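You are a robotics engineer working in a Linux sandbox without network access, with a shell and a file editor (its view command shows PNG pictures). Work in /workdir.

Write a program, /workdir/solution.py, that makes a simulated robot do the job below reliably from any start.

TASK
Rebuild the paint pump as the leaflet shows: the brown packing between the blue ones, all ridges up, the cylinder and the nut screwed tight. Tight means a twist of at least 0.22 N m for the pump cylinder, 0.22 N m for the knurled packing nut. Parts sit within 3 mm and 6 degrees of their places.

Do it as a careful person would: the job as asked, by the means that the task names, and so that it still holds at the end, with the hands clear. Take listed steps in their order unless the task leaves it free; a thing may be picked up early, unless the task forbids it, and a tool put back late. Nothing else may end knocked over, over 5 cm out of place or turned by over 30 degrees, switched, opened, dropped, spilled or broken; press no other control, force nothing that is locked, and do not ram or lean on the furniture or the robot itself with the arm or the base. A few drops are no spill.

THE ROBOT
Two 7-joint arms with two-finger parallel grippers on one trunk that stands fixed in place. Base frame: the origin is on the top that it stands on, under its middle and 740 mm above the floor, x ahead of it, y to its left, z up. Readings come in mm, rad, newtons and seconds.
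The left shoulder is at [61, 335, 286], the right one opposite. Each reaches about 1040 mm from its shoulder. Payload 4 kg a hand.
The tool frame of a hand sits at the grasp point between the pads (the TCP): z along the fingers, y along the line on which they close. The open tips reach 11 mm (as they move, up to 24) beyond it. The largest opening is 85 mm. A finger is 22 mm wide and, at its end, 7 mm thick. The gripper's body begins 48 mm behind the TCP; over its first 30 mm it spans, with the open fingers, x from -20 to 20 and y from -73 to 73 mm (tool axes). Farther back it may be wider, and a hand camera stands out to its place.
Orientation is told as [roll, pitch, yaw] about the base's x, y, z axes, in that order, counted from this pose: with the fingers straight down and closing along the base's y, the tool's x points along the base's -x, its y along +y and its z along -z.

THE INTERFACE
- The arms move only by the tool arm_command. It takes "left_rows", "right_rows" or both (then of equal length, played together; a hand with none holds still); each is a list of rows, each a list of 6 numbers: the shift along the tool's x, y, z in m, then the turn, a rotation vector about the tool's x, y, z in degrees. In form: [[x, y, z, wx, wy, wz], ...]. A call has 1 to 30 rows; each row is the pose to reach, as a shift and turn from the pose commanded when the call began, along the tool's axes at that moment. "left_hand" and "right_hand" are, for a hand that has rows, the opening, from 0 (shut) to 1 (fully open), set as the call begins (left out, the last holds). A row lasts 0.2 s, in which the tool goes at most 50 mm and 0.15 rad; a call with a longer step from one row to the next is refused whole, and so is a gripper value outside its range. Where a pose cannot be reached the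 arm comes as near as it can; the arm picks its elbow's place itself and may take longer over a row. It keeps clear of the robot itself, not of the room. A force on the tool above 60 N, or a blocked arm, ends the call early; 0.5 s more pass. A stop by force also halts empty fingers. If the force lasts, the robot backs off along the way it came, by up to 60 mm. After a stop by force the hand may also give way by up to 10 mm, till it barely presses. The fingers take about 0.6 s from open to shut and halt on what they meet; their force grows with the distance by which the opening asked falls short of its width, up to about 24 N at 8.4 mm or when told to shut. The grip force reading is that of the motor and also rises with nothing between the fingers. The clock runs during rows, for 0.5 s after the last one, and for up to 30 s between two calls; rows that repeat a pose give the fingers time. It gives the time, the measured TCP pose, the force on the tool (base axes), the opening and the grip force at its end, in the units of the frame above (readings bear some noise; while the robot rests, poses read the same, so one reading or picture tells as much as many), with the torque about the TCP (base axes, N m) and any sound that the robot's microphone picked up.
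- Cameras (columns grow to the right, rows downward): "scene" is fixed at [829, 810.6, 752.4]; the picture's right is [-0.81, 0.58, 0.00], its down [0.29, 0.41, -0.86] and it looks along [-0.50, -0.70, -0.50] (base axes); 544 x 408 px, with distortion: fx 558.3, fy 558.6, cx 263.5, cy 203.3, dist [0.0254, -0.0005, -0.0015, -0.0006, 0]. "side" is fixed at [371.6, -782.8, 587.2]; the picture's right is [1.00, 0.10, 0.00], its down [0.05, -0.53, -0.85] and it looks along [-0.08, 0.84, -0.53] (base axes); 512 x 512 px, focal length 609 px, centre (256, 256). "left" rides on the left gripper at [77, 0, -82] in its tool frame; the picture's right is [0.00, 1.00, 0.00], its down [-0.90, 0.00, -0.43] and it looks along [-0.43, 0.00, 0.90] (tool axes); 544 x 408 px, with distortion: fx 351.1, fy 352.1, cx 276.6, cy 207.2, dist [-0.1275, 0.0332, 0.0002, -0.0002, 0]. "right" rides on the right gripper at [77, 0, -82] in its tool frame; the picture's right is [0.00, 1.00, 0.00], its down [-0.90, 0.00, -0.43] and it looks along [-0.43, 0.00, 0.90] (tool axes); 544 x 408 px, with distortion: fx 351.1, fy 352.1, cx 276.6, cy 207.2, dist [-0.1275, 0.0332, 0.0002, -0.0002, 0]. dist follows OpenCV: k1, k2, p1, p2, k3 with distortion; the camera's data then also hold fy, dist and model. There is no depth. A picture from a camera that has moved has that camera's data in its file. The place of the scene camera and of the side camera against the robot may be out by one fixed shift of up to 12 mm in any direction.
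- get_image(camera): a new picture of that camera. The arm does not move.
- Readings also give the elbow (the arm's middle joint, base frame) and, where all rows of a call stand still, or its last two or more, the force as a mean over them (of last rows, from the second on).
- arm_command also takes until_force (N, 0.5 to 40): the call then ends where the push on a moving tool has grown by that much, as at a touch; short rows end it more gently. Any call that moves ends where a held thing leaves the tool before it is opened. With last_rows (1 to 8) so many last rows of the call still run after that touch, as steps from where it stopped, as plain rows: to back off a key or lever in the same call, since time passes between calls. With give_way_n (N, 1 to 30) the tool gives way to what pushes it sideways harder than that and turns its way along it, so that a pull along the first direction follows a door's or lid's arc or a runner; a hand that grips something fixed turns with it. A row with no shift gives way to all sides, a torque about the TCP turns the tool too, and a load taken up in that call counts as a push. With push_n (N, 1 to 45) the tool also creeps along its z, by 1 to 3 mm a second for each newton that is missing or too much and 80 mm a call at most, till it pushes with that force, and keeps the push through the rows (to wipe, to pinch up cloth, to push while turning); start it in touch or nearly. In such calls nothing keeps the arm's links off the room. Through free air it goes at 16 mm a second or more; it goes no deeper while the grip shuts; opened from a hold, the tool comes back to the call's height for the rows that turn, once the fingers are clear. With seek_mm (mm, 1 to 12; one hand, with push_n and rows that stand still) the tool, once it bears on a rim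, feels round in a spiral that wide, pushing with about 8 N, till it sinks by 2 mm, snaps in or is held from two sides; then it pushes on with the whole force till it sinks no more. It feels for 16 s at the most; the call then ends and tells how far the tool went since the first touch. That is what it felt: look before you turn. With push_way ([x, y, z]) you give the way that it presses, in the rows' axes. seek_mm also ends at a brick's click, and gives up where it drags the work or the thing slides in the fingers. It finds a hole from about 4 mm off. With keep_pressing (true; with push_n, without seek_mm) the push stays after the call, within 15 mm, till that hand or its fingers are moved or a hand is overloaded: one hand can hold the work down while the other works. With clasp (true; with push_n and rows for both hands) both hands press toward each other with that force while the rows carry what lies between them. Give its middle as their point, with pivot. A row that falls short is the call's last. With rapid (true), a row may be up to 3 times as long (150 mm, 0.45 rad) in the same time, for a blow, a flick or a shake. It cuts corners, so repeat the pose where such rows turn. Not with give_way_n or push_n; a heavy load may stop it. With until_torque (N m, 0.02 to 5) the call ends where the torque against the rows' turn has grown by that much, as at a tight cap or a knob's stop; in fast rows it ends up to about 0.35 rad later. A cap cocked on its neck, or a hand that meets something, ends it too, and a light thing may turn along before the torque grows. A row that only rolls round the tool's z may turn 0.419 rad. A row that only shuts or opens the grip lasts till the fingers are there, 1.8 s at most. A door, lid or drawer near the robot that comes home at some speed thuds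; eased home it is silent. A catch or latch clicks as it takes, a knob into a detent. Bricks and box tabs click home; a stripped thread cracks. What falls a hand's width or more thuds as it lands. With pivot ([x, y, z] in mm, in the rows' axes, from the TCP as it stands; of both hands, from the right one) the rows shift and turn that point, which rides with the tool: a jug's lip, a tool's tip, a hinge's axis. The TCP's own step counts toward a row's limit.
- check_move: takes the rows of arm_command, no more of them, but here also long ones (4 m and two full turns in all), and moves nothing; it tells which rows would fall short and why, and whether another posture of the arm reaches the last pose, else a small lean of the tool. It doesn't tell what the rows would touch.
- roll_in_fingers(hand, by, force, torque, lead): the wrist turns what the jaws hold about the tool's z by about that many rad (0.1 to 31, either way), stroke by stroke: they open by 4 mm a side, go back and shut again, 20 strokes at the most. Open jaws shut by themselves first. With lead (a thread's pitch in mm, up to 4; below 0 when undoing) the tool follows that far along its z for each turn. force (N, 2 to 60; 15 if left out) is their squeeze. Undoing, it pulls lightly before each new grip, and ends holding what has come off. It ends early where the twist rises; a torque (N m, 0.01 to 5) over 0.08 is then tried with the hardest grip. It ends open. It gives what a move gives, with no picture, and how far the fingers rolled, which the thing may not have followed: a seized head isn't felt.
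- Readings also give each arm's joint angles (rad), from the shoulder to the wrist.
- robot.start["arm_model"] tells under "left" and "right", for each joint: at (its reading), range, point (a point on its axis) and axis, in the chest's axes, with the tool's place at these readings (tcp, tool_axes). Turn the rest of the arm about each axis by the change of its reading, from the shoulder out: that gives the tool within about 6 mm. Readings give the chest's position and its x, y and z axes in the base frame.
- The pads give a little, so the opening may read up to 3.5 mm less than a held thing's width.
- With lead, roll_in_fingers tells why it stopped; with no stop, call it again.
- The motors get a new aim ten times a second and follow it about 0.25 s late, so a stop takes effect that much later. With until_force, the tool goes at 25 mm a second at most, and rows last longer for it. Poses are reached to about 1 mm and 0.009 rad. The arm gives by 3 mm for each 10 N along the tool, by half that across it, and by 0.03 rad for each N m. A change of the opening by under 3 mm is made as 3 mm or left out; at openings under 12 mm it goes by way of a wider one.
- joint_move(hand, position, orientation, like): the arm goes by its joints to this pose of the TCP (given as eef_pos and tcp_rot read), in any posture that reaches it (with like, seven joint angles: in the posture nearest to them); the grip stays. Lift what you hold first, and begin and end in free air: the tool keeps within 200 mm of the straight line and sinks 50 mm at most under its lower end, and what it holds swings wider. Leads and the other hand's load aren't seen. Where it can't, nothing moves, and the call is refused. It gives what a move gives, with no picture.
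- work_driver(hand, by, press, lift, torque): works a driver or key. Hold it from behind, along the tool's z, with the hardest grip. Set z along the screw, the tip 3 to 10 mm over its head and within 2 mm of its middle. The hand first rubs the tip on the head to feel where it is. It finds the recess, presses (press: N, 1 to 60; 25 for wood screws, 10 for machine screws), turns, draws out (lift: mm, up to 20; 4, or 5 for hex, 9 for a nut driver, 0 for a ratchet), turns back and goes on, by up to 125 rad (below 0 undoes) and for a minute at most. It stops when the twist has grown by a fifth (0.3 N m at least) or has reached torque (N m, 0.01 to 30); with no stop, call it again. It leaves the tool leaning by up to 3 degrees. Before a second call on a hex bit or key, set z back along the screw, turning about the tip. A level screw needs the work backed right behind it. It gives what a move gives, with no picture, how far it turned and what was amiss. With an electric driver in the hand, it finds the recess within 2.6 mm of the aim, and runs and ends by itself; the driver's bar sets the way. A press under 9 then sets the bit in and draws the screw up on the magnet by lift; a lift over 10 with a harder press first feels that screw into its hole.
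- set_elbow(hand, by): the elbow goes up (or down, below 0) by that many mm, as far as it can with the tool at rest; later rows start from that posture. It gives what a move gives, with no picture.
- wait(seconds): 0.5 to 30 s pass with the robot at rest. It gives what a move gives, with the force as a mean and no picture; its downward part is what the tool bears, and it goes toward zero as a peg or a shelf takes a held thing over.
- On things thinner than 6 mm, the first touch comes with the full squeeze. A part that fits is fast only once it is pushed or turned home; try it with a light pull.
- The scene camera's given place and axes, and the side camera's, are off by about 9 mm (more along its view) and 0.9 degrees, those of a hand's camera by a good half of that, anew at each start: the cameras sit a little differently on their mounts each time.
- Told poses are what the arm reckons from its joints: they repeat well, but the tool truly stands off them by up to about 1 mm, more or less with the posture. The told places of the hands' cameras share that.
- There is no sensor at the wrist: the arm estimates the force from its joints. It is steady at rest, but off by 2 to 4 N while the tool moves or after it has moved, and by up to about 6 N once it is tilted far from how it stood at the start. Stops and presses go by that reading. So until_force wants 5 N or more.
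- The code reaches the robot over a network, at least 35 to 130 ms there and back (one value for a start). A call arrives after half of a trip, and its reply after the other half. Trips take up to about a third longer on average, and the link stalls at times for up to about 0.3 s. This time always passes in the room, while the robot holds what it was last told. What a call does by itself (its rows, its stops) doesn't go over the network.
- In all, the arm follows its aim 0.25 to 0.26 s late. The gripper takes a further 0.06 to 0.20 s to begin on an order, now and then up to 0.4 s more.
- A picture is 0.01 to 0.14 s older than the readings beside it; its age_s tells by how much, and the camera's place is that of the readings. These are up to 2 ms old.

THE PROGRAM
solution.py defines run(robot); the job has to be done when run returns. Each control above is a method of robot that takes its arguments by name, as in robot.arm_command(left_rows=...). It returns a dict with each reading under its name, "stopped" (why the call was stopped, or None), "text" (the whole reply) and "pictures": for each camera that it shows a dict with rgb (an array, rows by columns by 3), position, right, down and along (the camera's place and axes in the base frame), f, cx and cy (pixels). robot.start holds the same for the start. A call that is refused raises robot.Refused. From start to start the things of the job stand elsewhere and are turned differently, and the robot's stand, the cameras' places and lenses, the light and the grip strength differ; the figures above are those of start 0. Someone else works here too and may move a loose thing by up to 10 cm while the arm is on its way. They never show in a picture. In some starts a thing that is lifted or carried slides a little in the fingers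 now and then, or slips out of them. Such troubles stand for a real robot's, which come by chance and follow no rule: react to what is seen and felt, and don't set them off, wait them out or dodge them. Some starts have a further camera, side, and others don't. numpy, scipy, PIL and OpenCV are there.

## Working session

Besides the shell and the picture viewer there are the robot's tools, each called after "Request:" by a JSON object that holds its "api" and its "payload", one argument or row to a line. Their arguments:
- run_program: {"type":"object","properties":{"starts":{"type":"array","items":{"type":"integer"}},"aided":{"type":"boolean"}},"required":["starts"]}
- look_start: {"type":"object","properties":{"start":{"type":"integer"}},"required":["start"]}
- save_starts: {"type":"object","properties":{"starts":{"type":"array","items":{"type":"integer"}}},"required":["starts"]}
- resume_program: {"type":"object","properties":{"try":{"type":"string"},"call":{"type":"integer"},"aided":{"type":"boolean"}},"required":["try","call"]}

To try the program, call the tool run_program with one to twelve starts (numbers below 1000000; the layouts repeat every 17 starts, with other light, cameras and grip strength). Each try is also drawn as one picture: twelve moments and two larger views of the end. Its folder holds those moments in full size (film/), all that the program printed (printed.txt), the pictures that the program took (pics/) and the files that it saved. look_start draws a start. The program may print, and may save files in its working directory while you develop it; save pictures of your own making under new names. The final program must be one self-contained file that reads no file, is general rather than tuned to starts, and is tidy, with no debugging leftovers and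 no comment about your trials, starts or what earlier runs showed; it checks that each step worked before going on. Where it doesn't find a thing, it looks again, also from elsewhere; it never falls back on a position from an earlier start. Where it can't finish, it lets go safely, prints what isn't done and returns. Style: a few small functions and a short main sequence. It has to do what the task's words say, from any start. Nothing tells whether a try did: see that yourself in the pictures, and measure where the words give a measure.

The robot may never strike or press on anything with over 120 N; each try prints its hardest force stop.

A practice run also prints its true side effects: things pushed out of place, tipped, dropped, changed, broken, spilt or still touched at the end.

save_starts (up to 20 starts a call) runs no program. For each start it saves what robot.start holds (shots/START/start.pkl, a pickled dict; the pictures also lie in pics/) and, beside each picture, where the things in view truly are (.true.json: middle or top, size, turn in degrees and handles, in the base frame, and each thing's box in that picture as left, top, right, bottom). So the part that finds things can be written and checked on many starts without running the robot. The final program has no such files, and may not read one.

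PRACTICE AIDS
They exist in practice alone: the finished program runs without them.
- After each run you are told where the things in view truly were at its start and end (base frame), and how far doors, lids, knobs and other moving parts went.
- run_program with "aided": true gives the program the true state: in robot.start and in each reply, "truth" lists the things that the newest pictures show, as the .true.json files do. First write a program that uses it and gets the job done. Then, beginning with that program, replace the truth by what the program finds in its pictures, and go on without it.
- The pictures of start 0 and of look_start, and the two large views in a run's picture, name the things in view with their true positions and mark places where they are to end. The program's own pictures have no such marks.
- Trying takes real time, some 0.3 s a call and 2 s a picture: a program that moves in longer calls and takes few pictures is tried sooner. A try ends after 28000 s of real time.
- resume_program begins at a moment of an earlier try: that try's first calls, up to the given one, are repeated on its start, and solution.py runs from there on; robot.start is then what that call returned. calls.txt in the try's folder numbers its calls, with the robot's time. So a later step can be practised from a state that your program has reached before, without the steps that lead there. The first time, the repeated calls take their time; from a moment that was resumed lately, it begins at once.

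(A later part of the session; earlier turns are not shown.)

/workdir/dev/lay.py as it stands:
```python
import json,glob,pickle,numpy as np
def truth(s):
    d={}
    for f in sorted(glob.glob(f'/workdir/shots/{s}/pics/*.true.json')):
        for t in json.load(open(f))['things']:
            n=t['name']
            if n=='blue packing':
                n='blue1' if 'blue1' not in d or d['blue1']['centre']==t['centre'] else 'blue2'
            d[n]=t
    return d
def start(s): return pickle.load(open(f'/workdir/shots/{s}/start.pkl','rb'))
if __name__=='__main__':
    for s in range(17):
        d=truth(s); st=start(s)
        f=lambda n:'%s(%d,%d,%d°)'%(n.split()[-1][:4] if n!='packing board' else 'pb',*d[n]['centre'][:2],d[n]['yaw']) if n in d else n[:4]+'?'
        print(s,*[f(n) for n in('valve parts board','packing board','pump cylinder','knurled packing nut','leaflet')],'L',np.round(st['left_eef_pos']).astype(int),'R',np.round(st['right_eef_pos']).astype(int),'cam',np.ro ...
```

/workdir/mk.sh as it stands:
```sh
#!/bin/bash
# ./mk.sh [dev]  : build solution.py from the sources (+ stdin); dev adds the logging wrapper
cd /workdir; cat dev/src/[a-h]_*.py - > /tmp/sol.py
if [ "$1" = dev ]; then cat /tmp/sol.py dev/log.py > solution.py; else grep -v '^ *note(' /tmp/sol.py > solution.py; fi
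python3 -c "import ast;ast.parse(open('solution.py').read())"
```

```bash
cd /workdir && cat dev/src/h_job.py; cat dev/log.py
```

```text
# ---------------------------------------------------------------- picking and placing

LEANS = (0.0, -0.12, 0.12, -0.24, 0.24, 0.36, -0.36, 0.5)
STEEP_LEANS = (-1.05, -0.9, -0.75, -0.5, -0.25, 0.0, 0.25, 0.5, 0.7)  # for parts that have fallen over
FEELING = np.vstack([np.zeros((2, 3)), 1.1 * toward(circle(6)), 2.2 * toward(circle(8))])  # offsets to try


def load_of(part, foot, up):
    radius, height = part.shape.radius, part.shape.height
    inset = min(0.6 * radius, height / 2)
    return Load(foot, up, foot + (inset - part.slack) * up, foot + (height - inset) * up, radius, 30 if part is NUT else part.width)


def grasp_of(part, lie, axes):
    """The load that a hand with these axes takes up: just over the low corner of leaning pads,
    and with the fingertips clear of the bench or the board."""
    slope, middle = axes[2, 0], part.middle(lie)
    floor = np.clip(lie.foot[2] - part.shape.depth(lie.up), 0, BOARD_TOP)
    corner = max(middle[2] - 8 if lie.tilt else lie.foot[2] + part.grip, floor + 1.3)
    inset = 0.7 / max(abs(slope), 0.7 / 11)
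    tips = tip_reach(part.width) * UP - np.sign(slope) * (11 - inset) * AHEAD
    return load_of(part, tips + (lie.foot - at(middle, corner + inset * abs(slope))) @ axes, lie.up @ axes)


def upright_lean(load):
    """The lean of the hand at which its load stands upright."""
    return np.arctan2(-load.up[0], -load.up[2])


def way_down(part, foot, load, axes):
    """Poses from well over a place down to where the load's foot is there."""
    grasp = foot - axes @ load.foot
    close = grasp + (part.slack + 20) * UP
    return [(close - share * 85 * axes[:, 2], axes) for share in (1, 0.66, 0.33, 0)] + [(grasp, axes)]


def place_way(part, pump, load, axes):
    """Poses from over the pump down to where a part is let go."""
    return [(at(pump, z) - axes @ load.foot, axes) for z in (part.rim + part.slack + 25, part.let_go)]


def grasps(arm, part, lean, sides, alone=False):
    """The stances over a part from which an arm can take it, and the load that it then has."""
    def way(axes):
        return way_down(part, lie.foot, grasp_of(part, lie, axes), axes)

    def snags(axes):
        """The cost of fingers that meet a board, close where they did in vain, or close askew."""
        half, tip = part.opening / 2, tip_reach(part.opening)
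        tips = product((-13, -4, 4, 13), (-half - 9, 1 - half, half - 1, half + 9), (tip, tip - 8, tip - 16))
        tips = way(axes)[-1][0] + np.array(list(tips)) @ axes.T
        return np.maximum(arm.cell.floor(tips) - tips[:, 2], 0).sum() + 8 * (axes[:, 1] @ arm.cell.missed) ** 2 + 140 * (axes[:, 1] @ lie.up) ** 2

    lie = arm.cell.loose[part]
    load = grasp_of(part, lie, hand_axes(sides[0], lean))
    stances = arm.stances(arm.space(part.opening, load, [part], alone), way, [lean], sides)
    return ranked(s._replace(cost=s.cost + snags(s.axes)) for s in stances), load


def plans(cell, part):
    """The arms, leans and sides with which an upright part can be both taken and fitted, the best first."""
    found = []
    for lean, arm in product(LEANS, cell.arms.values()):
        picks, load = grasps(arm, part, lean, SIDES, alone=True)
        space = arm.space(part.opening, load, [part, HOUSING], alone=True)
        places = picks and arm.stances(space, lambda axes: place_way(part, cell.vise, load, axes), [lean])
        if places:
            cost = (30 if part is SEAT else 16) * abs(lean) + (arm is not cell.busy) + picks[0].cost + places[0].cost
            found.append((cost, arm, lean, SIDES, place))
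    return [plan[1:] for plan in sorted(found, key=lambda plan: plan[0])]


def righting_lean(part, load):
    """The lean at which to set a load down, and how far from upright that leaves it:
    so that it topples onto its foot, or else on its side."""
    goal = upright_lean(load)
    new = np.clip(goal, -1.1, 0.87)
    if abs(goal - new) > np.arctan2(part.shape.radius - 2, part.shape.height / 2):
        new = np.clip(goal - np.sign(goal) * np.pi / 2, -1.1, 0.87)
    return new, abs(goal - new)


def righting_plans(cell, part):
    """The arms, leans and sides with which a fallen part can be taken and turned toward upright, the best first."""
    lie, found = cell.loose[part], []
    choices = bearing(lie.up) + np.add.outer([0, np.pi], [0, -0.3, 0.3]) if 0 < lie.tilt < 3 else [SIDES]
    for lean, arm, sides in product(STEEP_LEANS, cell.arms.values(), choices):
        picks, load = grasps(arm, part, lean, sides, alone=True)
        if picks:
            new, left = righting_lean(part, load)
            cost = 25 * left + 3 * (lean ** 2 + new ** 2) + (arm is not cell.busy) + picks[0].cost
            found.append((cost, arm, lean, sides, lay_down))
    return [plan[1:] for plan in sorted(found, key=lambda plan: plan[0])]


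def choose(cell, part):
    """The plans for a part as it lies; where there are none, the fingers may come closer to low things."""
    for margin in (8, 0):
        cell.margin = margin
        found = (not cell.loose[part].tilt and plans(cell, part)) or righting_plans(cell, part)
        if found:
            return found
    raise Lost(f"no hand can take the {part.name} where it seems to lie")


def spot(arm, part, reach):
    """Find a part close to where it is taken to be; gives the way down to it."""
    view, axes, lie = arm.look(), arm.aim[1], arm.cell.loose[part]
    fix = locate(view, part.shape.fallen if lie.tilt else part.shape, lie.foot, reach, axes=lie.axes)._replace(axes=lie.axes)
    note('spot', part.name, fix.foot, (fix.foot - lie.foot).round(1), round(fix.score, 2), round(likeness(view, part, fix.foot), 2))
    if fix.score < (0.35 if part is ROD else 0.45):
        raise Lost(f"the {part.name} is not where it was")
    arm.cell.loose[part] = fix
    return [tcp for tcp, _ in way_down(part, fix.foot, grasp_of(part, fix, axes), axes)]


def pick(arm, part):
    """From a stance over a part, take it and lift it."""
    arm.move(spot(arm, part, 12)[-2])
    hover, *_, close, grasp = spot(arm, part, 3)
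    arm.settle(grasp, step=5, until_force=9)
    lie = arm.cell.loose[part]
    load = load_of(part, (lie.foot - arm.tcp) @ arm.axes * [1, 0, 1], unit(lie.up @ arm.aim[1] * [1, 0, 1]))
    short = length(arm.tcp - grasp)
    if short < BOARD_TOP + 2:
        arm.grip(0, rows=4)
    if abs(arm.width + 0.5 - part.width) > 2.5:
        arm.cell.missed = arm.axes[:, 1]
        raise (NoWay if short > 3 else Lost)(f"the fingers missed the {part.name}")
    arm.load = load
    del arm.cell.loose[part]
    arm.move(close, step=6, hold=0)
    arm.move(hover)


def check_hold(arm, part):
    """See whether the held part has slid. The picture leaves its distance in doubt; things mostly slide down."""
    if part is BALL:
        return
    view, (radius, height) = arm.look(), part.shape.edges[0]
    foot = view.tcp + view.tool_axes @ arm.load.foot
    fix = locate(view, part.shape, foot - (part.slack / 2 - 2) * UP, 4, rise=part.slack / 2 + 2, lean=0.02)
    top = fix.foot + height * fix.up
    slide, ray, along = top - height * UP - foot, unit(top - view.eye), np.cross(view.tool_axes[:, 1], UP)
    slide -= np.clip(slide @ along / (ray @ along), -55 / radius, 55 / radius) * ray
    note('inhand', part.name, arm.load.foot, slide @ view.tool_axes, np.degrees(fix.axes[:2, 2]).round(1), round(fix.score, 2))
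    if fix.score < 0.35:
        raise NoWay(f"the {part.name} sits askew in the fingers")
    if length(slide) > 2.5:
        arm.load = load_of(part, arm.load.foot + slide @ view.tool_axes * [1, 0, 1], arm.load.up)


def place(arm, part):
    """Carry the held part to the pump and lower it, feeling for the way in."""
    def over(place, z):
        return at(place, z) - arm.aim[1] @ arm.load.foot

    def foot():
        return arm.tcp + arm.axes @ arm.load.foot

    check_hold(arm, part)
    space = arm.space(part.opening, without=[HOUSING])
    arm.travel(arm.stances(space, lambda axes: place_way(part, arm.pump, arm.load, axes), [upright_lean(arm.load)]))
    for offset in FEELING:
        if not offset.any():
            arm.move(place_way(part, arm.pump, arm.load, arm.aim[1])[0][0])
            check_hold(arm, part)
        if arm.settle(over(arm.pump + offset, part.rim + 3), step=5, until_force=9):
            arm.move(arm.aim[0] - (part.rim + 3 - part.let_go) * UP, step=2.5, until_force=6)
        if foot()[2] > part.past and part in STROKES:
            check_hold(arm, part)
        note('lowered', part.name, foot() - at(arm.pump, 0), offset)
        if foot()[2] < part.past:
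            return
        arm.move(over(foot(), max(part.rim, foot()[2]) + 3), step=10, hold=0)
    arm.move(over(arm.pump, part.rim + part.slack + 25))
    raise NoWay(f"the {part.name} does not go in")


def lay_down(arm, part):
    """Set the held part down on the bare bench, as near to upright as the hand can lean; failing that, below the hand."""
    def way(axes, spot):
        up, corners = axes @ arm.load.up, np.array([list(product(*box.T)) for box in hand_boxes(0)])
        under = (arm.load.foot - corners) @ axes[2]
        level = max(part.shape.depth(up), under[0].max() + 1.5, under[1:].max() + BOARD_TOP + 3)
        return way_down(part, at(spot - part.shape.height / 2 * up, level), arm.load, axes)

    lean, space = -np.arcsin(arm.aim[1][2, 0]), arm.space(part.opening)
    for new in (righting_lean(part, arm.load)[0], lean):
        with suppress(NoWay):
            axes = arm.travel(ranked(
                s._replace(cost=s.cost + rank + CHANCE.uniform(0, 4)) for rank, spot in enumerate(arm.cell.free_spots(arm.tcp))
                for s in arm.stances(space, lambda axes: way(axes, spot), [new]))).axes
            arm.move(arm.tcp + 85 * axes[:, 2], until_force=9)
            break
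    arm.move(at(arm.aim[0], way(arm.aim[1], arm.tcp)[-1][0][2]), step=4, until_force=6)


def transfer(part, arm, lean, sides, deliver):
    """Take a part and deliver it. However that ends, the hand is left empty and the part's last place is noted."""
    arm.other.park()
    arm.cell.busy = arm
    arm.grip(part.opening)
    arm.travel(grasps(arm, part, lean, sides)[0])
    try:
        pick(arm, part)
        deliver(arm, part)
    except NoWay:
        if arm.load is not NO_LOAD:
            lay_down(arm, part)
        raise
    finally:
        arm.cell.loose.setdefault(part, Fix(at(arm.tcp + arm.axes @ arm.load.foot, 0), pointing(arm.axes @ arm.load.up)))
        arm.withdraw(part.width + 9)


def seated(arm, part, level):
    """Whether a part is seen to sit in the pump at a height; in doubt it is looked at from other sides."""
    foot, shape = at(arm.pump, level), SEAT_HOLE if part is SEAT else part.shape
    distance = 190 if part.rim < 100 and part is not CYLINDER else 210
    for view in views_round(arm, foot + shape.height * UP, distance, SLANTS if part is SEAT else OVERHEAD):
        note('inspect', part.name, locate(view, shape, foot, 3).foot - foot, round(view.match(shape, foot, 1)[0], 2), round(likeness(view, part, foot), 2))
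        clear = max(part.clear, view.match(BARE_HOLE, foot, 1)[0] * (part is SEAT))
        if view.match(shape, foot, 1)[0] >= clear and (part.tint == STEEL or likeness(view, part, foot) > 0.2):
            return True
    return False


def fit(cell, part):
    """Bring a part into the pump. Where a plan fails the next is tried; a part that is gone is looked for."""
    level, failed, tried = part.home + THREAD_TRAVEL * (part in STROKES), 0, []
    cell.missed, cell.deadline = np.zeros(3), cell.state["clock"] + 1200
    for _ in range(16):
        lie = cell.loose[part]
        try:
            choices = choose(cell, part)
            transfer(part, *choices[failed % len(choices)])
        except NoWay as trouble:
            print(f"Trying another way: {trouble}.")
            failed += 1
            if cell.loose[part] is lie:
                continue
        except Lost as trouble:
            print(f"Looking again: {trouble}.")
            tried.append(part.middle(lie))
        if apart(cell.loose[part].foot, cell.vise) < 45:
            cell.top = max(cell.top, level + part.shape.height)
            if seated(cell.busy, part, level):
                del cell.loose[part]
                return
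        search(cell, part, tried)
    raise Trouble(f"the {part.name} can't be brought into the pump")


# ---------------------------------------------------------------- screwing

STROKES = {CYLINDER: 9, NUT: 7}  # to run them down their threads
STROKE, THREAD_TRAVEL, PITCH, TORQUE = 2.8, 6.3, 2, 0.28


def stroke(arm, opening):
    """Grip, turn clockwise while following the thread down, let go and turn back."""
    tcp, axes = arm.aim
    arm.through([arm.aim] * 3 + [(tcp - UP, axes @ spin(UP, a)) for a in [*np.linspace(0, STROKE, 8), STROKE]], 0)
    turn = bearing(arm.aim[1][:, 0] @ axes)
    arm.through([arm.aim] * 2 + [(tcp, axes @ spin(UP, a)) for a in np.linspace(turn, 0, 8)], opening)


def screw(arm, part):
    """Run a part down its thread and tighten it; tells whether the twist reached TORQUE."""
    def way(axes):
        return [(tcp + 70 * UP, axes)] + [(tcp, axes @ spin(UP, angle)) for angle in np.linspace(0, STROKE, 8)]

    tcp = at(arm.pump, part.home + part.grip + tip_reach(part.width))
    arm.grip(part.opening)
    axes = arm.travel(arm.stances(arm.space(without=[HOUSING]), way)).axes
    try:
        for strokes in (STROKES[part], 2, 2, 4):
            arm.settle(tcp, axes=axes, step=20, opening=part.opening)
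            for _ in range(strokes):
                stroke(arm, part.opening)
            arm.move(arm.aim[0], axes @ spin(UP, STROKE / 2 - 0.4))
            reply = arm.call("roll_in_fingers", hand=arm.hand, by=0.5, force=30, lead=PITCH, torque=TORQUE)
            arm.aim = arm.tcp, arm.axes
            if "rose to the torque" in reply["text"]:
                return True
        return False
    finally:
        arm.withdraw(part.opening)


def tighten(cell, part):
    for arm in (cell.busy, cell.busy.other):
        with suppress(NoWay):
            arm.other.park()
            cell.busy = arm
            if screw(arm, part) and seated(arm, part, part.home):
                return
    raise Trouble(f"the {part.name} is not both down and tight")


def run(robot):
    cell, done = Cell(robot), 0
    try:
        survey(cell)
        for done, part in enumerate(PARTS):
            fit(cell, part)
            if part in STROKES:
                tighten(cell, part)
        print("The pump is rebuilt.")
    except (Trouble, robot.Refused) as trouble:
        print(f"Stopped: {trouble}. Not done: {', '.join(part.name for part in PARTS[done:])}.")
    for arm in cell.arms.values():
        arm.park()


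import pickle as _pickle, time as _time, traceback as _tb
np.set_printoptions(precision=2, suppress=True, linewidth=220)
_LOG = open('log.txt', 'w', buffering=1)
def note(*a): print('   #', *a, file=_LOG)
class _Logged:
    def __init__(s, r):
        s.r, s.start, s.Refused, s.n, s.k, s.t0, s.state, s.h, s.truth = r, r.start, r.Refused, 0, 0, _time.time(), r.start, 'left', r.start.get('truth')
        _pickle.dump(dict(r.start), open('start.pkl', 'wb'))
    def get_image(s, camera):
        r = s.r.get_image(camera=camera); s.n += 1; s.k += 1; s.truth = r.get('truth')
        m = {h: a.mount for h, a in _CELL[0].arms.items()}
        _pickle.dump((r['pictures'][camera], {k: v for k, v in r.items() if k != 'pictures'}, {k: v for k, v in s.state.items() if k != 'pictures'}, m), open(f'p{s.n:03d}_{camera}_.pkl', 'wb'))
        print(f'{s.k:4d} picture', s.n, camera, file=_LOG); return r
    def __getattr__(s, name):
        def f(**k):
            try: r = getattr(s.r, name)(**k)
            except s.Refused as e:
                print('     REFUSED', name, str(e)[:300], {a: np.round(b, 2).tolist() for a, b in k.items() if a in ('position', 'orientation', 'like')}, file=_LOG); raise
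            s.state = r; s.k += 1
            h = s.h = k.get('hand') or ('left' if 'left_rows' in k else 'right' if 'right_rows' in k else s.h)
            extra = [l for l in r['text'].split('\n') if l.strip() and not l.startswith(('left_', 'right_', 'chest', 'clock', 'left joints allow', 'right joints allow'))]
            like = ['like', np.round(np.array(k['like']) - r[h + '_joint angles'], 1).tolist()] if 'like' in k and np.abs(np.array(k['like']) - r[h + '_joint angles']).max() > .15 else []
            print(f"{s.k:4d} {_time.time()-s.t0:5.0f} {r['clock']:6.1f} {name[:5]} {h[0]}", r[h+'_eef_pos'], np.round(r[h+'_tcp_rot'],2).tolist(), 'w', r[h+'_gripper_width'], r[h+'_finger_force'], 'F', r[h+'_force'], 'q', np.round(r[h+'_joint angles'], 1).tolist(), *like, *[e[:330] for e in extra], file=_LOG)
            return r
        return f
_CELL = []
_init = Cell.__init__
def _cinit(self, robot):
    _CELL.append(self); _init(self, robot)
Cell.__init__ = _cinit
_fit = fit
def fit(cell, part):
    d = dict(vise=cell.vise, back=cell.back, leaflet=cell.leaflet, top=cell.top, laid={p.name: f for p, f in cell.laid.items()}, loose={p.name: tuple(f) for p, f in cell.loose.items()}, busy=cell.busy.hand,
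             arms={h: (a.mount, a.pump) for h, a in cell.arms.items()})
    _pickle.dump(d, open(f'cell_{PARTS.index(part):02d}_{cell.robot.k}.pkl', 'wb')); note('fit', part.name, 'after call', cell.robot.k)
    _fit(cell, part)
_run = run
def run(robot):
    try: _run(_Logged(robot))
    except Exception: print(_tb.format_exc()[-900:]); note(_tb.format_exc())
```

```bash
cd /workdir && cat dev/tplan.py; cat dev/dv.py; cat dev/story.py; cat dev/x_drop.py; ls runs | tail -20
```

```text
import sys,time; sys.path.insert(0,'/workdir'); sys.path.insert(0,'/workdir/dev')
from solution import *
from lay import *
np.set_printoptions(precision=2,suppress=True,linewidth=200)
B=[3,4,5,7,9,11]
HY={0:-69.5,1:0,2:-75,6:25,8:-65,10:-65,12:-10,13:35,14:-5,15:-65,16:-75}
VB={3:(120,-150,-35),4:(113,-141,-40),5:(170,-85,-75),7:(90,-155,-45),9:(170,-115,-45),11:(110,-125,-72)}
NAMES=dict(zip(PARTS,['valve seat','valve ball','ball guide','black seal','pump cylinder','piston rod','green gland','blue1','brown packing','blue2','brass gland','knurled packing nut']))
Z=dict(zip(PARTS,[19,18,9,19,0,9,19,19,19,19,19,0]))
class Fake:
    Refused=KeyError
    def __init__(s,st): s.start=dict(st); s.s=s.start; s.n=0; s.log=[]; s.path=0
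    def joint_move(s,hand,position,like,orientation):
        s.path+=np.abs(np.array(like)-s.s[hand+'_joint angles']).max()
        s.s={**s.s,hand+'_eef_pos':position,hand+'_joint angles':like,hand+'_tcp_rot':orientation}; s.n+=1; s.log.append(like); return s.s
def leaflet(c,yaw,back):
    al=toward(yaw); b=np.cross(UP,al); b*=np.sign(b@back)
    return np.vstack([beads(at(c+b*(-96+z*.58+12)-al*205,z),at(c+b*(-96+z*.58+12)+al*205,z),16) for z in np.arange(0,266,26.)])
def world(s):
    d=truth(s); r=Fake(start(s)); c=Cell(r)
    c.vise=np.array([292,-315,0.]) if s in B else np.array([116,HY[s],0.]); c.back=toward(np.pi/4) if s in B else -AHEAD
    lf=d.get('leaflet',{'centre':[-181,c.vise[1],0],'yaw':90}); c.leaflet=leaflet(np.array(lf['centre'],float),np.radians(lf['yaw']),c.back)
    for p in PARTS:
        if NAMES[p] in d: c.laid[p]=at(d[NAMES[p]]['centre'],Z[p]); c.loose[p]=Fix(c.laid[p])
    return r,c
if __name__=='__main__':
  for s in map(int,sys.argv[1:]):
    r,c=world(s); last=None; print('start',s,[p.name for p in PARTS if p not in c.loose]); t=time.time()
    for arm in (c.arms['right'],c.arms['left']):
        arm.other.park() if arm.hand=='left' else 0; n=r.n
        st=arm.stances(arm.space(),lambda ax:[(at(c.vise,200),ax)],(0,-.2,.2)); r.log=[]; st=arm.travel(st); c.busy=arm
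    for p in PARTS:
        if p not in c.loose: continue
        try:
            arm,lean,sides,_=plans(c,p)[0]; n=r.n; out=''
            arm.other.park()
            if r.n>n: out+=f' park {arm.other.tcp.round()} n{r.n-n}'; n=r.n
            sts,load=grasps(arm,p,lean,sides)
            c.busy=arm; r.s[arm.hand+'_gripper_width']=p.opening
            st=arm.travel(sts); n1=r.n-n; n=r.n; c.loose.pop(p); held=arm.load=load
            r.s[arm.hand+'_gripper_width']=p.width
            s2=arm.travel(arm.stances(arm.space(p.opening,without=[HOUSING]),lambda ax:place_way(p,c.vise,held,ax),[lean])); arm.load=NO_LOAD
            c.top=max(c.top,p.home+p.shape.height)
            s3=arm.space().stance([(s2.tcp+40*UP,s2.axes)],arm.joints)
            if s3.cost<np.inf: arm.swing(s3.joints,s3.tcp,s3.axes); r.n-=1
            if st.cost+s2.cost>8 or st is not sts[0] or n1>2 or r.n-n>2 or abs(lean)>.01 or out: print(f'  {p.name[-10:]:10s} {arm.hand[0]} lean {lean:.2f} pick {st.cost:.1f} n{n1}',f'place {s2.cost:.1f} n{r.n-n}',out)
        except Trouble as e: print('  !!',p.name,e); c.loose.pop(p,0)
    print('  time',round(time.time()-t),'path',round(r.path))
import sys,glob,pickle,json; sys.path.insert(0,'/workdir'); sys.path.insert(0,'/workdir/dev')
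import types
S=types.ModuleType('S'); exec(''.join(open(f).read() for f in sorted(glob.glob('/workdir/dev/src/[a-h]_*.py'))),S.__dict__); S.note=lambda *a:print('   #',*a)
globals().update({k:v for k,v in S.__dict__.items() if not k.startswith('__')})
from view import mont
np.set_printoptions(precision=2,suppress=True,linewidth=200)
def rundir(run): return glob.glob(f'/workdir/runs/{run:03d}_*')[0]
def load(run,k,mount=None):
    f=glob.glob(f'{rundir(run)}/p{k:03d}_*.pkl')[0]; p,r,s,m=pickle.load(open(f,'rb')); h=f.split('_')[-2]
    if h not in SHOULDER: return View(p)
    class R:
        def get_image(self,camera): return {'pictures':{camera:p}}
    class C: state=s; robot=R()
    a=Arm(C(),h); a.mount=m[h] if mount is None else mount[h] if isinstance(mount,dict) else mount
    v=a.look(); v.truth=r.get('truth'); v.hand=h; v.mounts=m; v.state=s; return v
def show(v,items,centre,half=40,sc=4,gamma=1):
    u,w=np.round(v.project(centre)).astype(int)
    im=cv2.getRectSubPix(v.rgb[:,:,::-1].copy(),(2*half+1,2*half+1),(float(u),float(w)))
    im=cv2.resize(im,None,fx=sc,fy=sc,interpolation=cv2.INTER_CUBIC)
    if gamma!=1: im=((im/255.)**gamma*255).astype(np.uint8)
    for sh,fx in items:
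        _,px,_=v.trace(sh,fx[0],fx[1]); px=px[v.shows(px)]
        for q in (px-[u-half,w-half]+.5)*sc-.5: cv2.circle(im,tuple(np.round(q).astype(int).tolist()),1,(255,0,255),-1)
    return im
def use(run,s):
    import dv; dv.rundir=lambda r=0:f'/workdir/runs/{run:03d}_start{s}'
def notes(run,s,key):
    """(picture number, note line) for notes containing key"""
    n=0; out=[]
    for l in open(f'/workdir/runs/{run:03d}_start{s}/log.txt'):
        w=l.split()
        if len(w)>2 and w[1]=='picture': n=int(w[2])
        elif l.startswith('   #') and key in l: out.append((n,l[5:].strip()))
    return out
"""story.py run start [part-substring] : condensed log with truth for the part in work"""
import sys; sys.path.insert(0,'/workdir/dev')
import pickle,glob,re,numpy as np
run,s=int(sys.argv[1]),int(sys.argv[2]); keys=sys.argv[3:]
d=f'/workdir/runs/{run:03d}_start{s}'
K={'packing nut':'knurled packing nut','lower blue packing':'blue packing','upper blue packing':'blue packing'}
part=None; tr=''; low=[]
for l in open(d+'/log.txt'):
    w=l.split()
    if l.startswith('   # fit'): part=l[9:l.index(' after')]
    if keys and not (part and any(k in part for k in keys)): continue
    if l.startswith('   # lowered'): low.append(l[l.index('[')+1:l.index(']')].split()[2]); continue
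    show=l.startswith('   #') or 'REFUSED' in l or ('stopped' in l and 'changed by as much' not in l) or 'sound' in l or 'out of reach' in l or 'heard' in l
    if show and low: print('     lowered',*low); low=[]
    if len(w)>2 and w[1]=='picture':
        p,r,st,m=pickle.load(open(glob.glob(f'{d}/p{int(w[2]):03d}_*.pkl')[0],'rb'))
        tr=f'p{w[2]} '+' '.join(f"{np.round(t['centre']).astype(int).tolist()}t{t.get('tilt')}" for t in (r.get('truth') or []) if t['name']==K.get(part,part))
    elif l.startswith('   #'): print('  ',re.sub(r' +',' ',l[5:].strip().replace(part or '@',''))[:110] if not l.startswith('   # fit') else l[5:].strip(),'|',tr); tr=''
    elif show: print(re.sub(r' q \[[^\]]*\]','',l.strip())[:260])

_RNG=np.random.default_rng()
_DROP={}
_place=place
def place(arm,part):
    if not _DROP.pop(part,0): return _place(arm,part)
    space=arm.space(part.opening,without=[HOUSING])
    goal=arm.stances(space,lambda axes:place_way(part,arm.pump,arm.load,axes),[upright_lean(arm.load)])[0]
    route=[arm.joints]+next(arm.space().routes(arm.joints,goal.joints))
    s=_RNG.uniform(0.05,0.9)*(len(route)-1); k=int(s); q=route[k]+(s-k)*(route[k+1]-route[k])
    for w in route[1:k+1]+[q]: arm.swing(w,*skeleton(arm.hand,w)[2:])
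    tcp,axes=arm.aim; step=unit(at(goal.tcp-tcp,0))*_RNG.uniform(0,12)
    note('DROP',part.name,(tcp+axes@arm.load.foot).round(),round(length(step)))
    arm.load=NO_LOAD
    arm.through([(tcp+k*step,axes) for k in (1,2,3)],part.width+_RNG.uniform(3,9))
    raise Lost('dropped on purpose')
def run(robot):
    cell=Cell(robot); survey(cell); bad=0
    for p in PARTS: _DROP[p]=_RNG.uniform()<_SHARE
    for part in PARTS:
        try:
            fit(cell,part)
            if part in STROKES: tighten(cell,part)
        except Trouble as e:
            print('!!',part.name,e); note('!!',e); bad+=1; cell.loose.pop(part,0)
            if bad>1 or part in (CYLINDER,ROD): return
_SHARE=0.6
028_start2
028_start3
028_start4
028_start7
029_start14
029_start15
029_start16
029_start19
029_start20
029_start28
029_start6
029_start8
030_start13
030_start14
030_start3
030_start7
031_start0
031_start14
031_start3
031_start9
```

```bash
cd /workdir && cp -r dev/src dev/old/src_032 && ./mk.sh </dev/null && timeout 500 python3 dev/tplan.py 0 3 2>&1 | tail -40
```

```text
start 0 []
  rass gland l lean 0.12 pick 0.8 n1 place 0.5 n1 
  acking nut r lean 0.00 pick 1.5 n2 place 0.4 n1  park [519. 472. 320.] n1
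  time 45 path 29
start 3 []
  valve seat l lean 0.12 pick 2.1 n1 place 0.9 n1 
  valve ball l lean 0.12 pick 2.0 n1 place 1.1 n1 
  ball guide r lean 0.50 pick 2.1 n3 place 0.6 n2  park [291. 172. 320.] n2
  black seal l lean 0.00 pick 2.4 n1 place 1.2 n1  park [ -49. -797.  320.] n2
  p cylinder r lean 0.00 pick 1.0 n2 place 0.3 n1  park [291. 172. 320.] n2
  time 35 path 37
```

```bash
cd /workdir && ./mk.sh dev </dev/null
```

```text
(no output)
```

Request:
{"api": "run_program", "payload": {
  "starts": [34,35,36,37,38,39,40,41]
}}

```text
start 34: the program ran to its end; ended at 690 s after 328 calls; force stops 0; side effects: none; picture: runs/032_start34/film.png
truly, at the start (base frame, mm): valve seat middle [306.0, -144.0, 22.0], turned 80.0 degrees; valve ball middle [294.0, -213.0, 26.0], turned 80.0 degrees; ball guide middle [282.0, -282.0, 21.0], turned 80.0 degrees; black seal middle [235.0, -157.0, 21.0], turned 80.0 degrees; piston rod middle [217.0, -245.0, 70.0], turned 80.0 degrees; green gland middle [302.0, 171.0, 22.0], turned 87.0 degrees; blue packing middle [224.0, 45.0, 21.0], turned 87.0 degrees; brown packing middle [298.0, 106.0, 21.0], turned 87.0 degrees; blue packing middle [228.0, 110.0, 21.0], turned 87.0 degrees; brass gland middle [232.0, 174.0, 23.0], turned 87.0 degrees; pump cylinder middle [-21.0, -145.0, 52.0], turned 69.0 degrees; knurled packing nut middle [48.0, 109.0, 13.0], turned 65.0 degrees; packing board middle [263.0, 108.0, 11.0], turned 87.0 degrees; valve parts board middle [260.0, -207.0, 15.0], turned 80.0 degrees
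truly, at the end (base frame, mm): valve seat middle [115.0, -69.0, 41.0], turned 147.0 degrees; valve ball middle [115.0, -69.0, 49.0], turned 64.0 degrees; ball guide middle [115.0, -70.0, 56.0], turned 50.0 degrees; black seal middle [116.0, -70.0, 40.0], turned 27.0 degrees; piston rod middle [115.0, -70.0, 133.0], turned 84.0 degrees; green gland middle [115.0, -70.0, 127.0], turned 41.0 degrees; blue packing middle [115.0, -70.0, 132.0], turned 71.0 degrees; brown packing middle [115.0, -70.0, 136.0], turned 40.0 degrees; blue packing middle [115.0, -70.0, 140.0], turned 54.0 degrees; brass gland middle [115.0, -71.0, 146.0], turned 40.0 degrees; pump cylinder middle [115.0, -70.0, 94.0], turned 71.0 degrees; knurled packing nut middle [115.0, -70.0, 150.0], turned 13.0 degrees
The pump is rebuilt.

start 35: the program ran to its end; ended at 782 s after 353 calls; force stops 0; side effects: none; picture: runs/032_start35/film.png
truly, at the start (base frame, mm): valve seat middle [263.0, -135.0, 22.0], turned 97.0 degrees; valve ball middle [272.0, -205.0, 26.0], turned 97.0 degrees; ball guide middle [280.0, -274.0, 21.0], turned 97.0 degrees; black seal middle [199.0, -168.0, 21.0], turned 97.0 degrees; piston rod middle [208.0, -258.0, 70.0], turned 97.0 degrees; green gland middle [256.0, 266.0, 22.0], turned 95.0 degrees; blue packing middle [197.0, 131.0, 21.0], turned 95.0 degrees; brown packing middle [262.0, 201.0, 21.0], turned 95.0 degrees; blue packing middle [192.0, 195.0, 21.0], turned 95.0 degrees; brass gland middle [186.0, 260.0, 23.0], turned 95.0 degrees; pump cylinder middle [36.0, -210.0, 52.0], turned 58.0 degrees; knurled packing nut middle [8.0, 90.0, 13.0], turned 88.0 degrees; packing board middle [227.0, 198.0, 11.0], turned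 95.0 degrees; valve parts board middle [237.0, -209.0, 15.0], turned 97.0 degrees
truly, at the end (base frame, mm): valve seat middle [116.0, -20.0, 41.0], turned 151.0 degrees; valve ball middle [116.0, -20.0, 49.0], turned 143.0 degrees; ball guide middle [115.0, -20.0, 56.0], turned 68.0 degrees; black seal middle [115.0, -20.0, 40.0], turned -142.0 degrees; piston rod middle [115.0, -20.0, 133.0], turned 97.0 degrees; green gland middle [115.0, -19.0, 127.0], turned 98.0 degrees; blue packing middle [115.0, -20.0, 132.0], turned 99.0 degrees; brown packing middle [115.0, -20.0, 136.0], turned 112.0 degrees; blue packing middle [115.0, -20.0, 140.0], turned 98.0 degrees; brass gland middle [115.0, -20.0, 146.0], turned 98.0 degrees; pump cylinder middle [115.0, -20.0, 94.0], turned 103.0 degrees; knurled packing nut middle [115.0, -20.0, 150.0], turned 32.0 degrees
Looking again: the fingers missed the valve seat.
The pump is rebuilt.

start 36: the program ran to its end; ended at 679 s after 321 calls; force stops 0; side effects: none; picture: runs/032_start36/film.png
truly, at the start (base frame, mm): valve seat middle [288.0, -166.0, 22.0], turned 83.0 degrees; valve ball middle [280.0, -235.0, 26.0], turned 83.0 degrees; ball guide middle [271.0, -305.0, 21.0], turned 83.0 degrees; black seal middle [218.0, -182.0, 21.0], turned 83.0 degrees; piston rod middle [205.0, -271.0, 70.0], turned 83.0 degrees; green gland middle [244.0, 249.0, 22.0], turned 97.0 degrees; blue packing middle [190.0, 111.0, 21.0], turned 97.0 degrees; brown packing middle [252.0, 184.0, 21.0], turned 97.0 degrees; blue packing middle [182.0, 176.0, 21.0], turned 97.0 degrees; brass gland middle [175.0, 241.0, 23.0], turned 97.0 degrees; pump cylinder middle [4.0, -193.0, 52.0], turned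 55.0 degrees; knurled packing nut middle [50.0, 88.0, 13.0], turned 81.0 degrees; packing board middle [217.0, 180.0, 11.0], turned 97.0 degrees; valve parts board middle [245.0, -231.0, 15.0], turned 83.0 degrees
truly, at the end (base frame, mm): valve seat middle [115.0, -70.0, 41.0], turned 152.0 degrees; valve ball middle [115.0, -70.0, 49.0], turned 68.0 degrees; ball guide middle [115.0, -70.0, 56.0], turned 53.0 degrees; black seal middle [115.0, -70.0, 40.0], turned 37.0 degrees; piston rod middle [115.0, -70.0, 133.0], turned 68.0 degrees; green gland middle [115.0, -70.0, 127.0], turned 113.0 degrees; blue packing middle [115.0, -70.0, 132.0], turned 98.0 degrees; brown packing middle [115.0, -70.0, 136.0], turned 98.0 degrees; blue packing middle [115.0, -70.0, 140.0], turned 99.0 degrees; brass gland middle [115.0, -70.0, 146.0], turned 100.0 degrees; pump cylinder middle [115.0, -70.0, 94.0], turned 77.0 degrees; knurled packing nut middle [115.0, -70.0, 150.0], turned 42.0 degrees; valve parts board middle [245.0, -231.0, 15.0], turned 83.0 degrees
The pump is rebuilt.

start 37: the program ran to its end; ended at 1302 s after 422 calls; force stops 0; side effects: none; picture: runs/032_start37/film.png
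truly, at the start (base frame, mm): valve seat middle [135.0, -234.0, 22.0], turned -39.0 degrees; valve ball middle [80.0, -190.0, 26.0], turned -39.0 degrees; ball guide middle [26.0, -146.0, 21.0], turned -39.0 degrees; black seal middle [158.0, -166.0, 21.0], turned -39.0 degrees; piston rod middle [89.0, -108.0, 70.0], turned -39.0 degrees; green gland middle [412.0, -603.0, 22.0], turned -38.0 degrees; blue packing middle [352.0, -468.0, 21.0], turned -38.0 degrees; brown packing middle [361.0, -563.0, 21.0], turned -38.0 degrees; blue packing middle [404.0, -508.0, 21.0], turned -38.0 degrees; brass gland middle [455.0, -548.0, 23.0], turned -38.0 degrees; pump cylinder middle [313.0, -151.0, 52.0], turned -28.0 degrees; knurled packing nut middle [518.0, -347.0, 13.0], turned -62.0 degrees; packing board middle [382.0, -536.0, 11.0], turned -38.0 degrees; leaflet middle [427.0, -31.0, 133.0], turned -50.0 degrees
truly, at the end (base frame, mm): valve seat middle [134.0, -231.0, 22.0], turned -39.0 degrees; valve ball middle [80.0, -189.0, 26.0], turned -39.0 degrees; ball guide middle [25.0, -145.0, 21.0], turned -39.0 degrees; black seal middle [158.0, -165.0, 21.0], turned -39.0 degrees; piston rod middle [89.0, -106.0, 70.0], turned -39.0 degrees; green gland middle [412.0, -603.0, 22.0], turned -38.0 degrees; blue packing middle [352.0, -468.0, 21.0], turned -38.0 degrees; brown packing middle [361.0, -563.0, 21.0], turned -38.0 degrees; blue packing middle [404.0, -508.0, 21.0], turned -38.0 degrees; brass gland middle [455.0, -548.0, 23.0], turned -38.0 degrees; pump cylinder middle [313.0, -151.0, 52.0], turned -28.0 degrees; knurled packing nut middle [518.0, -347.0, 13.0], turned -62.0 degrees; leaflet middle [427.0, -31.0, 133.0], turned -50.0 degrees
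Looking again: the fingers missed the valve seat.
Looking again: the valve seat is not where it was.
Looking again: the valve seat is not where it was.
Looking again: the valve seat is not where it was.
Stopped: the valve seat is not to be found. Not done: valve seat, valve ball, ball guide, black seal, pump cylinder, piston rod, green gland, lower blue packing, brown packing, upper blue packing, brass gland, packing nut.

start 38: the program ran to its end; ended at 662 s after 320 calls; force stops 0; side effects: none; picture: runs/032_start38/film.png
truly, at the start (base frame, mm): valve seat middle [144.0, -212.0, 22.0], turned -40.0 degrees; valve ball middle [90.0, -167.0, 26.0], turned -40.0 degrees; ball guide middle [36.0, -123.0, 21.0], turned -40.0 degrees; black seal middle [168.0, -144.0, 21.0], turned -40.0 degrees; piston rod middle [100.0, -85.0, 70.0], turned -40.0 degrees; green gland middle [396.0, -578.0, 22.0], turned -44.0 degrees; blue packing middle [352.0, -437.0, 21.0], turned -44.0 degrees; brown packing middle [349.0, -533.0, 21.0], turned -44.0 degrees; blue packing middle [398.0, -483.0, 21.0], turned -44.0 degrees; brass gland middle [445.0, -528.0, 23.0], turned -44.0 degrees; pump cylinder middle [269.0, -99.0, 52.0], turned -52.0 degrees; knurled packing nut middle [450.0, -383.0, 13.0], turned -76.0 degrees; packing board middle [374.0, -508.0, 11.0], turned -44.0 degrees; leaflet middle [538.0, -209.0, 133.0], turned -50.0 degrees
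truly, at the end (base frame, mm): valve seat middle [293.0, -315.0, 41.0], turned -43.0 degrees; valve ball middle [293.0, -315.0, 49.0], turned -42.0 degrees; ball guide middle [294.0, -314.0, 56.0], turned -11.0 degrees; black seal middle [293.0, -315.0, 40.0], turned -41.0 degrees; piston rod middle [293.0, -314.0, 133.0], turned -100.0 degrees; green gland middle [293.0, -315.0, 127.0], turned -6.0 degrees; blue packing middle [293.0, -315.0, 132.0], turned -15.0 degrees; brown packing middle [293.0, -314.0, 136.0], turned 16.0 degrees; blue packing middle [294.0, -314.0, 140.0], turned -14.0 degrees; brass gland middle [294.0, -314.0, 146.0], turned -16.0 degrees; pump cylinder middle [293.0, -315.0, 94.0], turned -108.0 degrees; knurled packing nut middle [293.0, -315.0, 150.0], turned -85.0 degrees
The pump is rebuilt.

start 39: the program ran to its end; ended at 657 s after 314 calls; force stops 0; side effects: none; picture: runs/032_start39/film.png
truly, at the start (base frame, mm): valve seat middle [144.0, -196.0, 22.0], turned -70.0 degrees; valve ball middle [120.0, -130.0, 26.0], turned -70.0 degrees; ball guide middle [96.0, -65.0, 21.0], turned -70.0 degrees; black seal middle [199.0, -149.0, 21.0], turned -70.0 degrees; piston rod middle [170.0, -64.0, 70.0], turned -70.0 degrees; green gland middle [406.0, -596.0, 22.0], turned -35.0 degrees; blue packing middle [341.0, -463.0, 21.0], turned -35.0 degrees; brown packing middle [353.0, -558.0, 21.0], turned -35.0 degrees; blue packing middle [394.0, -501.0, 21.0], turned -35.0 degrees; brass gland middle [447.0, -539.0, 23.0], turned -35.0 degrees; pump cylinder middle [340.0, -180.0, 52.0], turned -79.0 degrees; knurled packing nut middle [445.0, -286.0, 13.0], turned -16.0 degrees; packing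 board middle [374.0, -530.0, 11.0], turned -35.0 degrees; leaflet middle [530.0, -81.0, 133.0], turned -32.0 degrees
truly, at the end (base frame, mm): valve seat middle [294.0, -314.0, 41.0], turned -68.0 degrees; valve ball middle [294.0, -314.0, 49.0], turned -70.0 degrees; ball guide middle [294.0, -315.0, 56.0], turned -69.0 degrees; black seal middle [294.0, -315.0, 40.0], turned -84.0 degrees; piston rod middle [294.0, -315.0, 133.0], turned -130.0 degrees; green gland middle [293.0, -315.0, 127.0], turned 7.0 degrees; blue packing middle [294.0, -315.0, 132.0], turned 8.0 degrees; brown packing middle [293.0, -315.0, 136.0], turned 17.0 degrees; blue packing middle [294.0, -314.0, 140.0], turned -6.0 degrees; brass gland middle [294.0, -314.0, 146.0], turned -8.0 degrees; pump cylinder middle [294.0, -315.0, 94.0], turned -120.0 degrees; knurled packing nut middle [294.0, -315.0, 150.0], turned -36.0 degrees; leaflet middle [530.0, -81.0, 133.0], turned -32.0 degrees; valve parts board middle [153.0, -118.0, 15.0], turned -70.0 degrees
The pump is rebuilt.

start 40: the program ran to its end; ended at 746 s after 334 calls; force stops 0; side effects: none; picture: runs/032_start40/film.png
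truly, at the start (base frame, mm): valve seat middle [274.0, -124.0, 22.0], turned 88.0 degrees; valve ball middle [271.0, -194.0, 26.0], turned 88.0 degrees; ball guide middle [268.0, -264.0, 21.0], turned 88.0 degrees; black seal middle [205.0, -146.0, 21.0], turned 88.0 degrees; piston rod middle [200.0, -236.0, 70.0], turned 88.0 degrees; green gland middle [258.0, 327.0, 22.0], turned 78.0 degrees; blue packing middle [162.0, 214.0, 21.0], turned 78.0 degrees; brown packing middle [244.0, 263.0, 21.0], turned 78.0 degrees; blue packing middle [175.0, 278.0, 21.0], turned 78.0 degrees; brass gland middle [189.0, 341.0, 23.0], turned 78.0 degrees; pump cylinder middle [69.0, -188.0, 52.0], turned 105.0 degrees; knurled packing nut middle [6.0, 101.0, 13.0], turned 94.0 degrees; packing board middle [210.0, 271.0, 11.0], turned 78.0 degrees; valve parts board middle [236.0, -193.0, 15.0], turned 88.0 degrees
truly, at the end (base frame, mm): valve seat middle [115.0, 30.0, 41.0], turned 122.0 degrees; valve ball middle [115.0, 30.0, 49.0], turned 162.0 degrees; ball guide middle [115.0, 30.0, 56.0], turned 89.0 degrees; black seal middle [115.0, 29.0, 40.0], turned 72.0 degrees; piston rod middle [115.0, 30.0, 133.0], turned 88.0 degrees; green gland middle [115.0, 30.0, 127.0], turned 94.0 degrees; blue packing middle [115.0, 30.0, 132.0], turned 77.0 degrees; brown packing middle [115.0, 30.0, 136.0], turned 93.0 degrees; blue packing middle [115.0, 30.0, 140.0], turned 75.0 degrees; brass gland middle [115.0, 30.0, 146.0], turned 73.0 degrees; pump cylinder middle [115.0, 30.0, 94.0], turned 63.0 degrees; knurled packing nut middle [115.0, 30.0, 150.0], turned 27.0 degrees
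The pump is rebuilt.

start 41: the program ran to its end; ended at 779 s after 339 calls; force stops 0; side effects: none; picture: runs/032_start41/film.png
truly, at the start (base frame, mm): valve seat middle [122.0, -222.0, 22.0], turned -49.0 degrees; valve ball middle [76.0, -169.0, 26.0], turned -49.0 degrees; ball guide middle [30.0, -116.0, 21.0], turned -49.0 degrees; black seal middle [156.0, -158.0, 21.0], turned -49.0 degrees; piston rod middle [99.0, -89.0, 70.0], turned -49.0 degrees; green gland middle [337.0, -599.0, 22.0], turned -59.0 degrees; blue packing middle [331.0, -452.0, 21.0], turned -59.0 degrees; brown packing middle [304.0, -543.0, 21.0], turned -59.0 degrees; blue packing middle [364.0, -507.0, 21.0], turned -59.0 degrees; brass gland middle [397.0, -563.0, 23.0], turned -59.0 degrees; pump cylinder middle [336.0, -177.0, 52.0], turned -7.0 degrees; knurled packing nut middle [414.0, -402.0, 13.0], turned -44.0 degrees; packing board middle [334.0, -525.0, 11.0], turned -59.0 degrees
truly, at the end (base frame, mm): valve seat middle [294.0, -315.0, 41.0], turned -37.0 degrees; valve ball middle [294.0, -315.0, 49.0], turned -4.0 degrees; ball guide middle [293.0, -315.0, 56.0], turned 177.0 degrees; black seal middle [294.0, -315.0, 40.0], turned -48.0 degrees; piston rod middle [294.0, -315.0, 133.0], turned -124.0 degrees; green gland middle [294.0, -315.0, 127.0], turned -13.0 degrees; blue packing middle [294.0, -315.0, 132.0], turned -29.0 degrees; brown packing middle [294.0, -315.0, 136.0], turned -34.0 degrees; blue packing middle [293.0, -315.0, 140.0], turned -44.0 degrees; brass gland middle [294.0, -314.0, 146.0], turned -44.0 degrees; pump cylinder middle [294.0, -315.0, 94.0], turned -49.0 degrees; knurled packing nut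 middle [294.0, -315.0, 150.0], turned -79.0 degrees
The pump is rebuilt.
```

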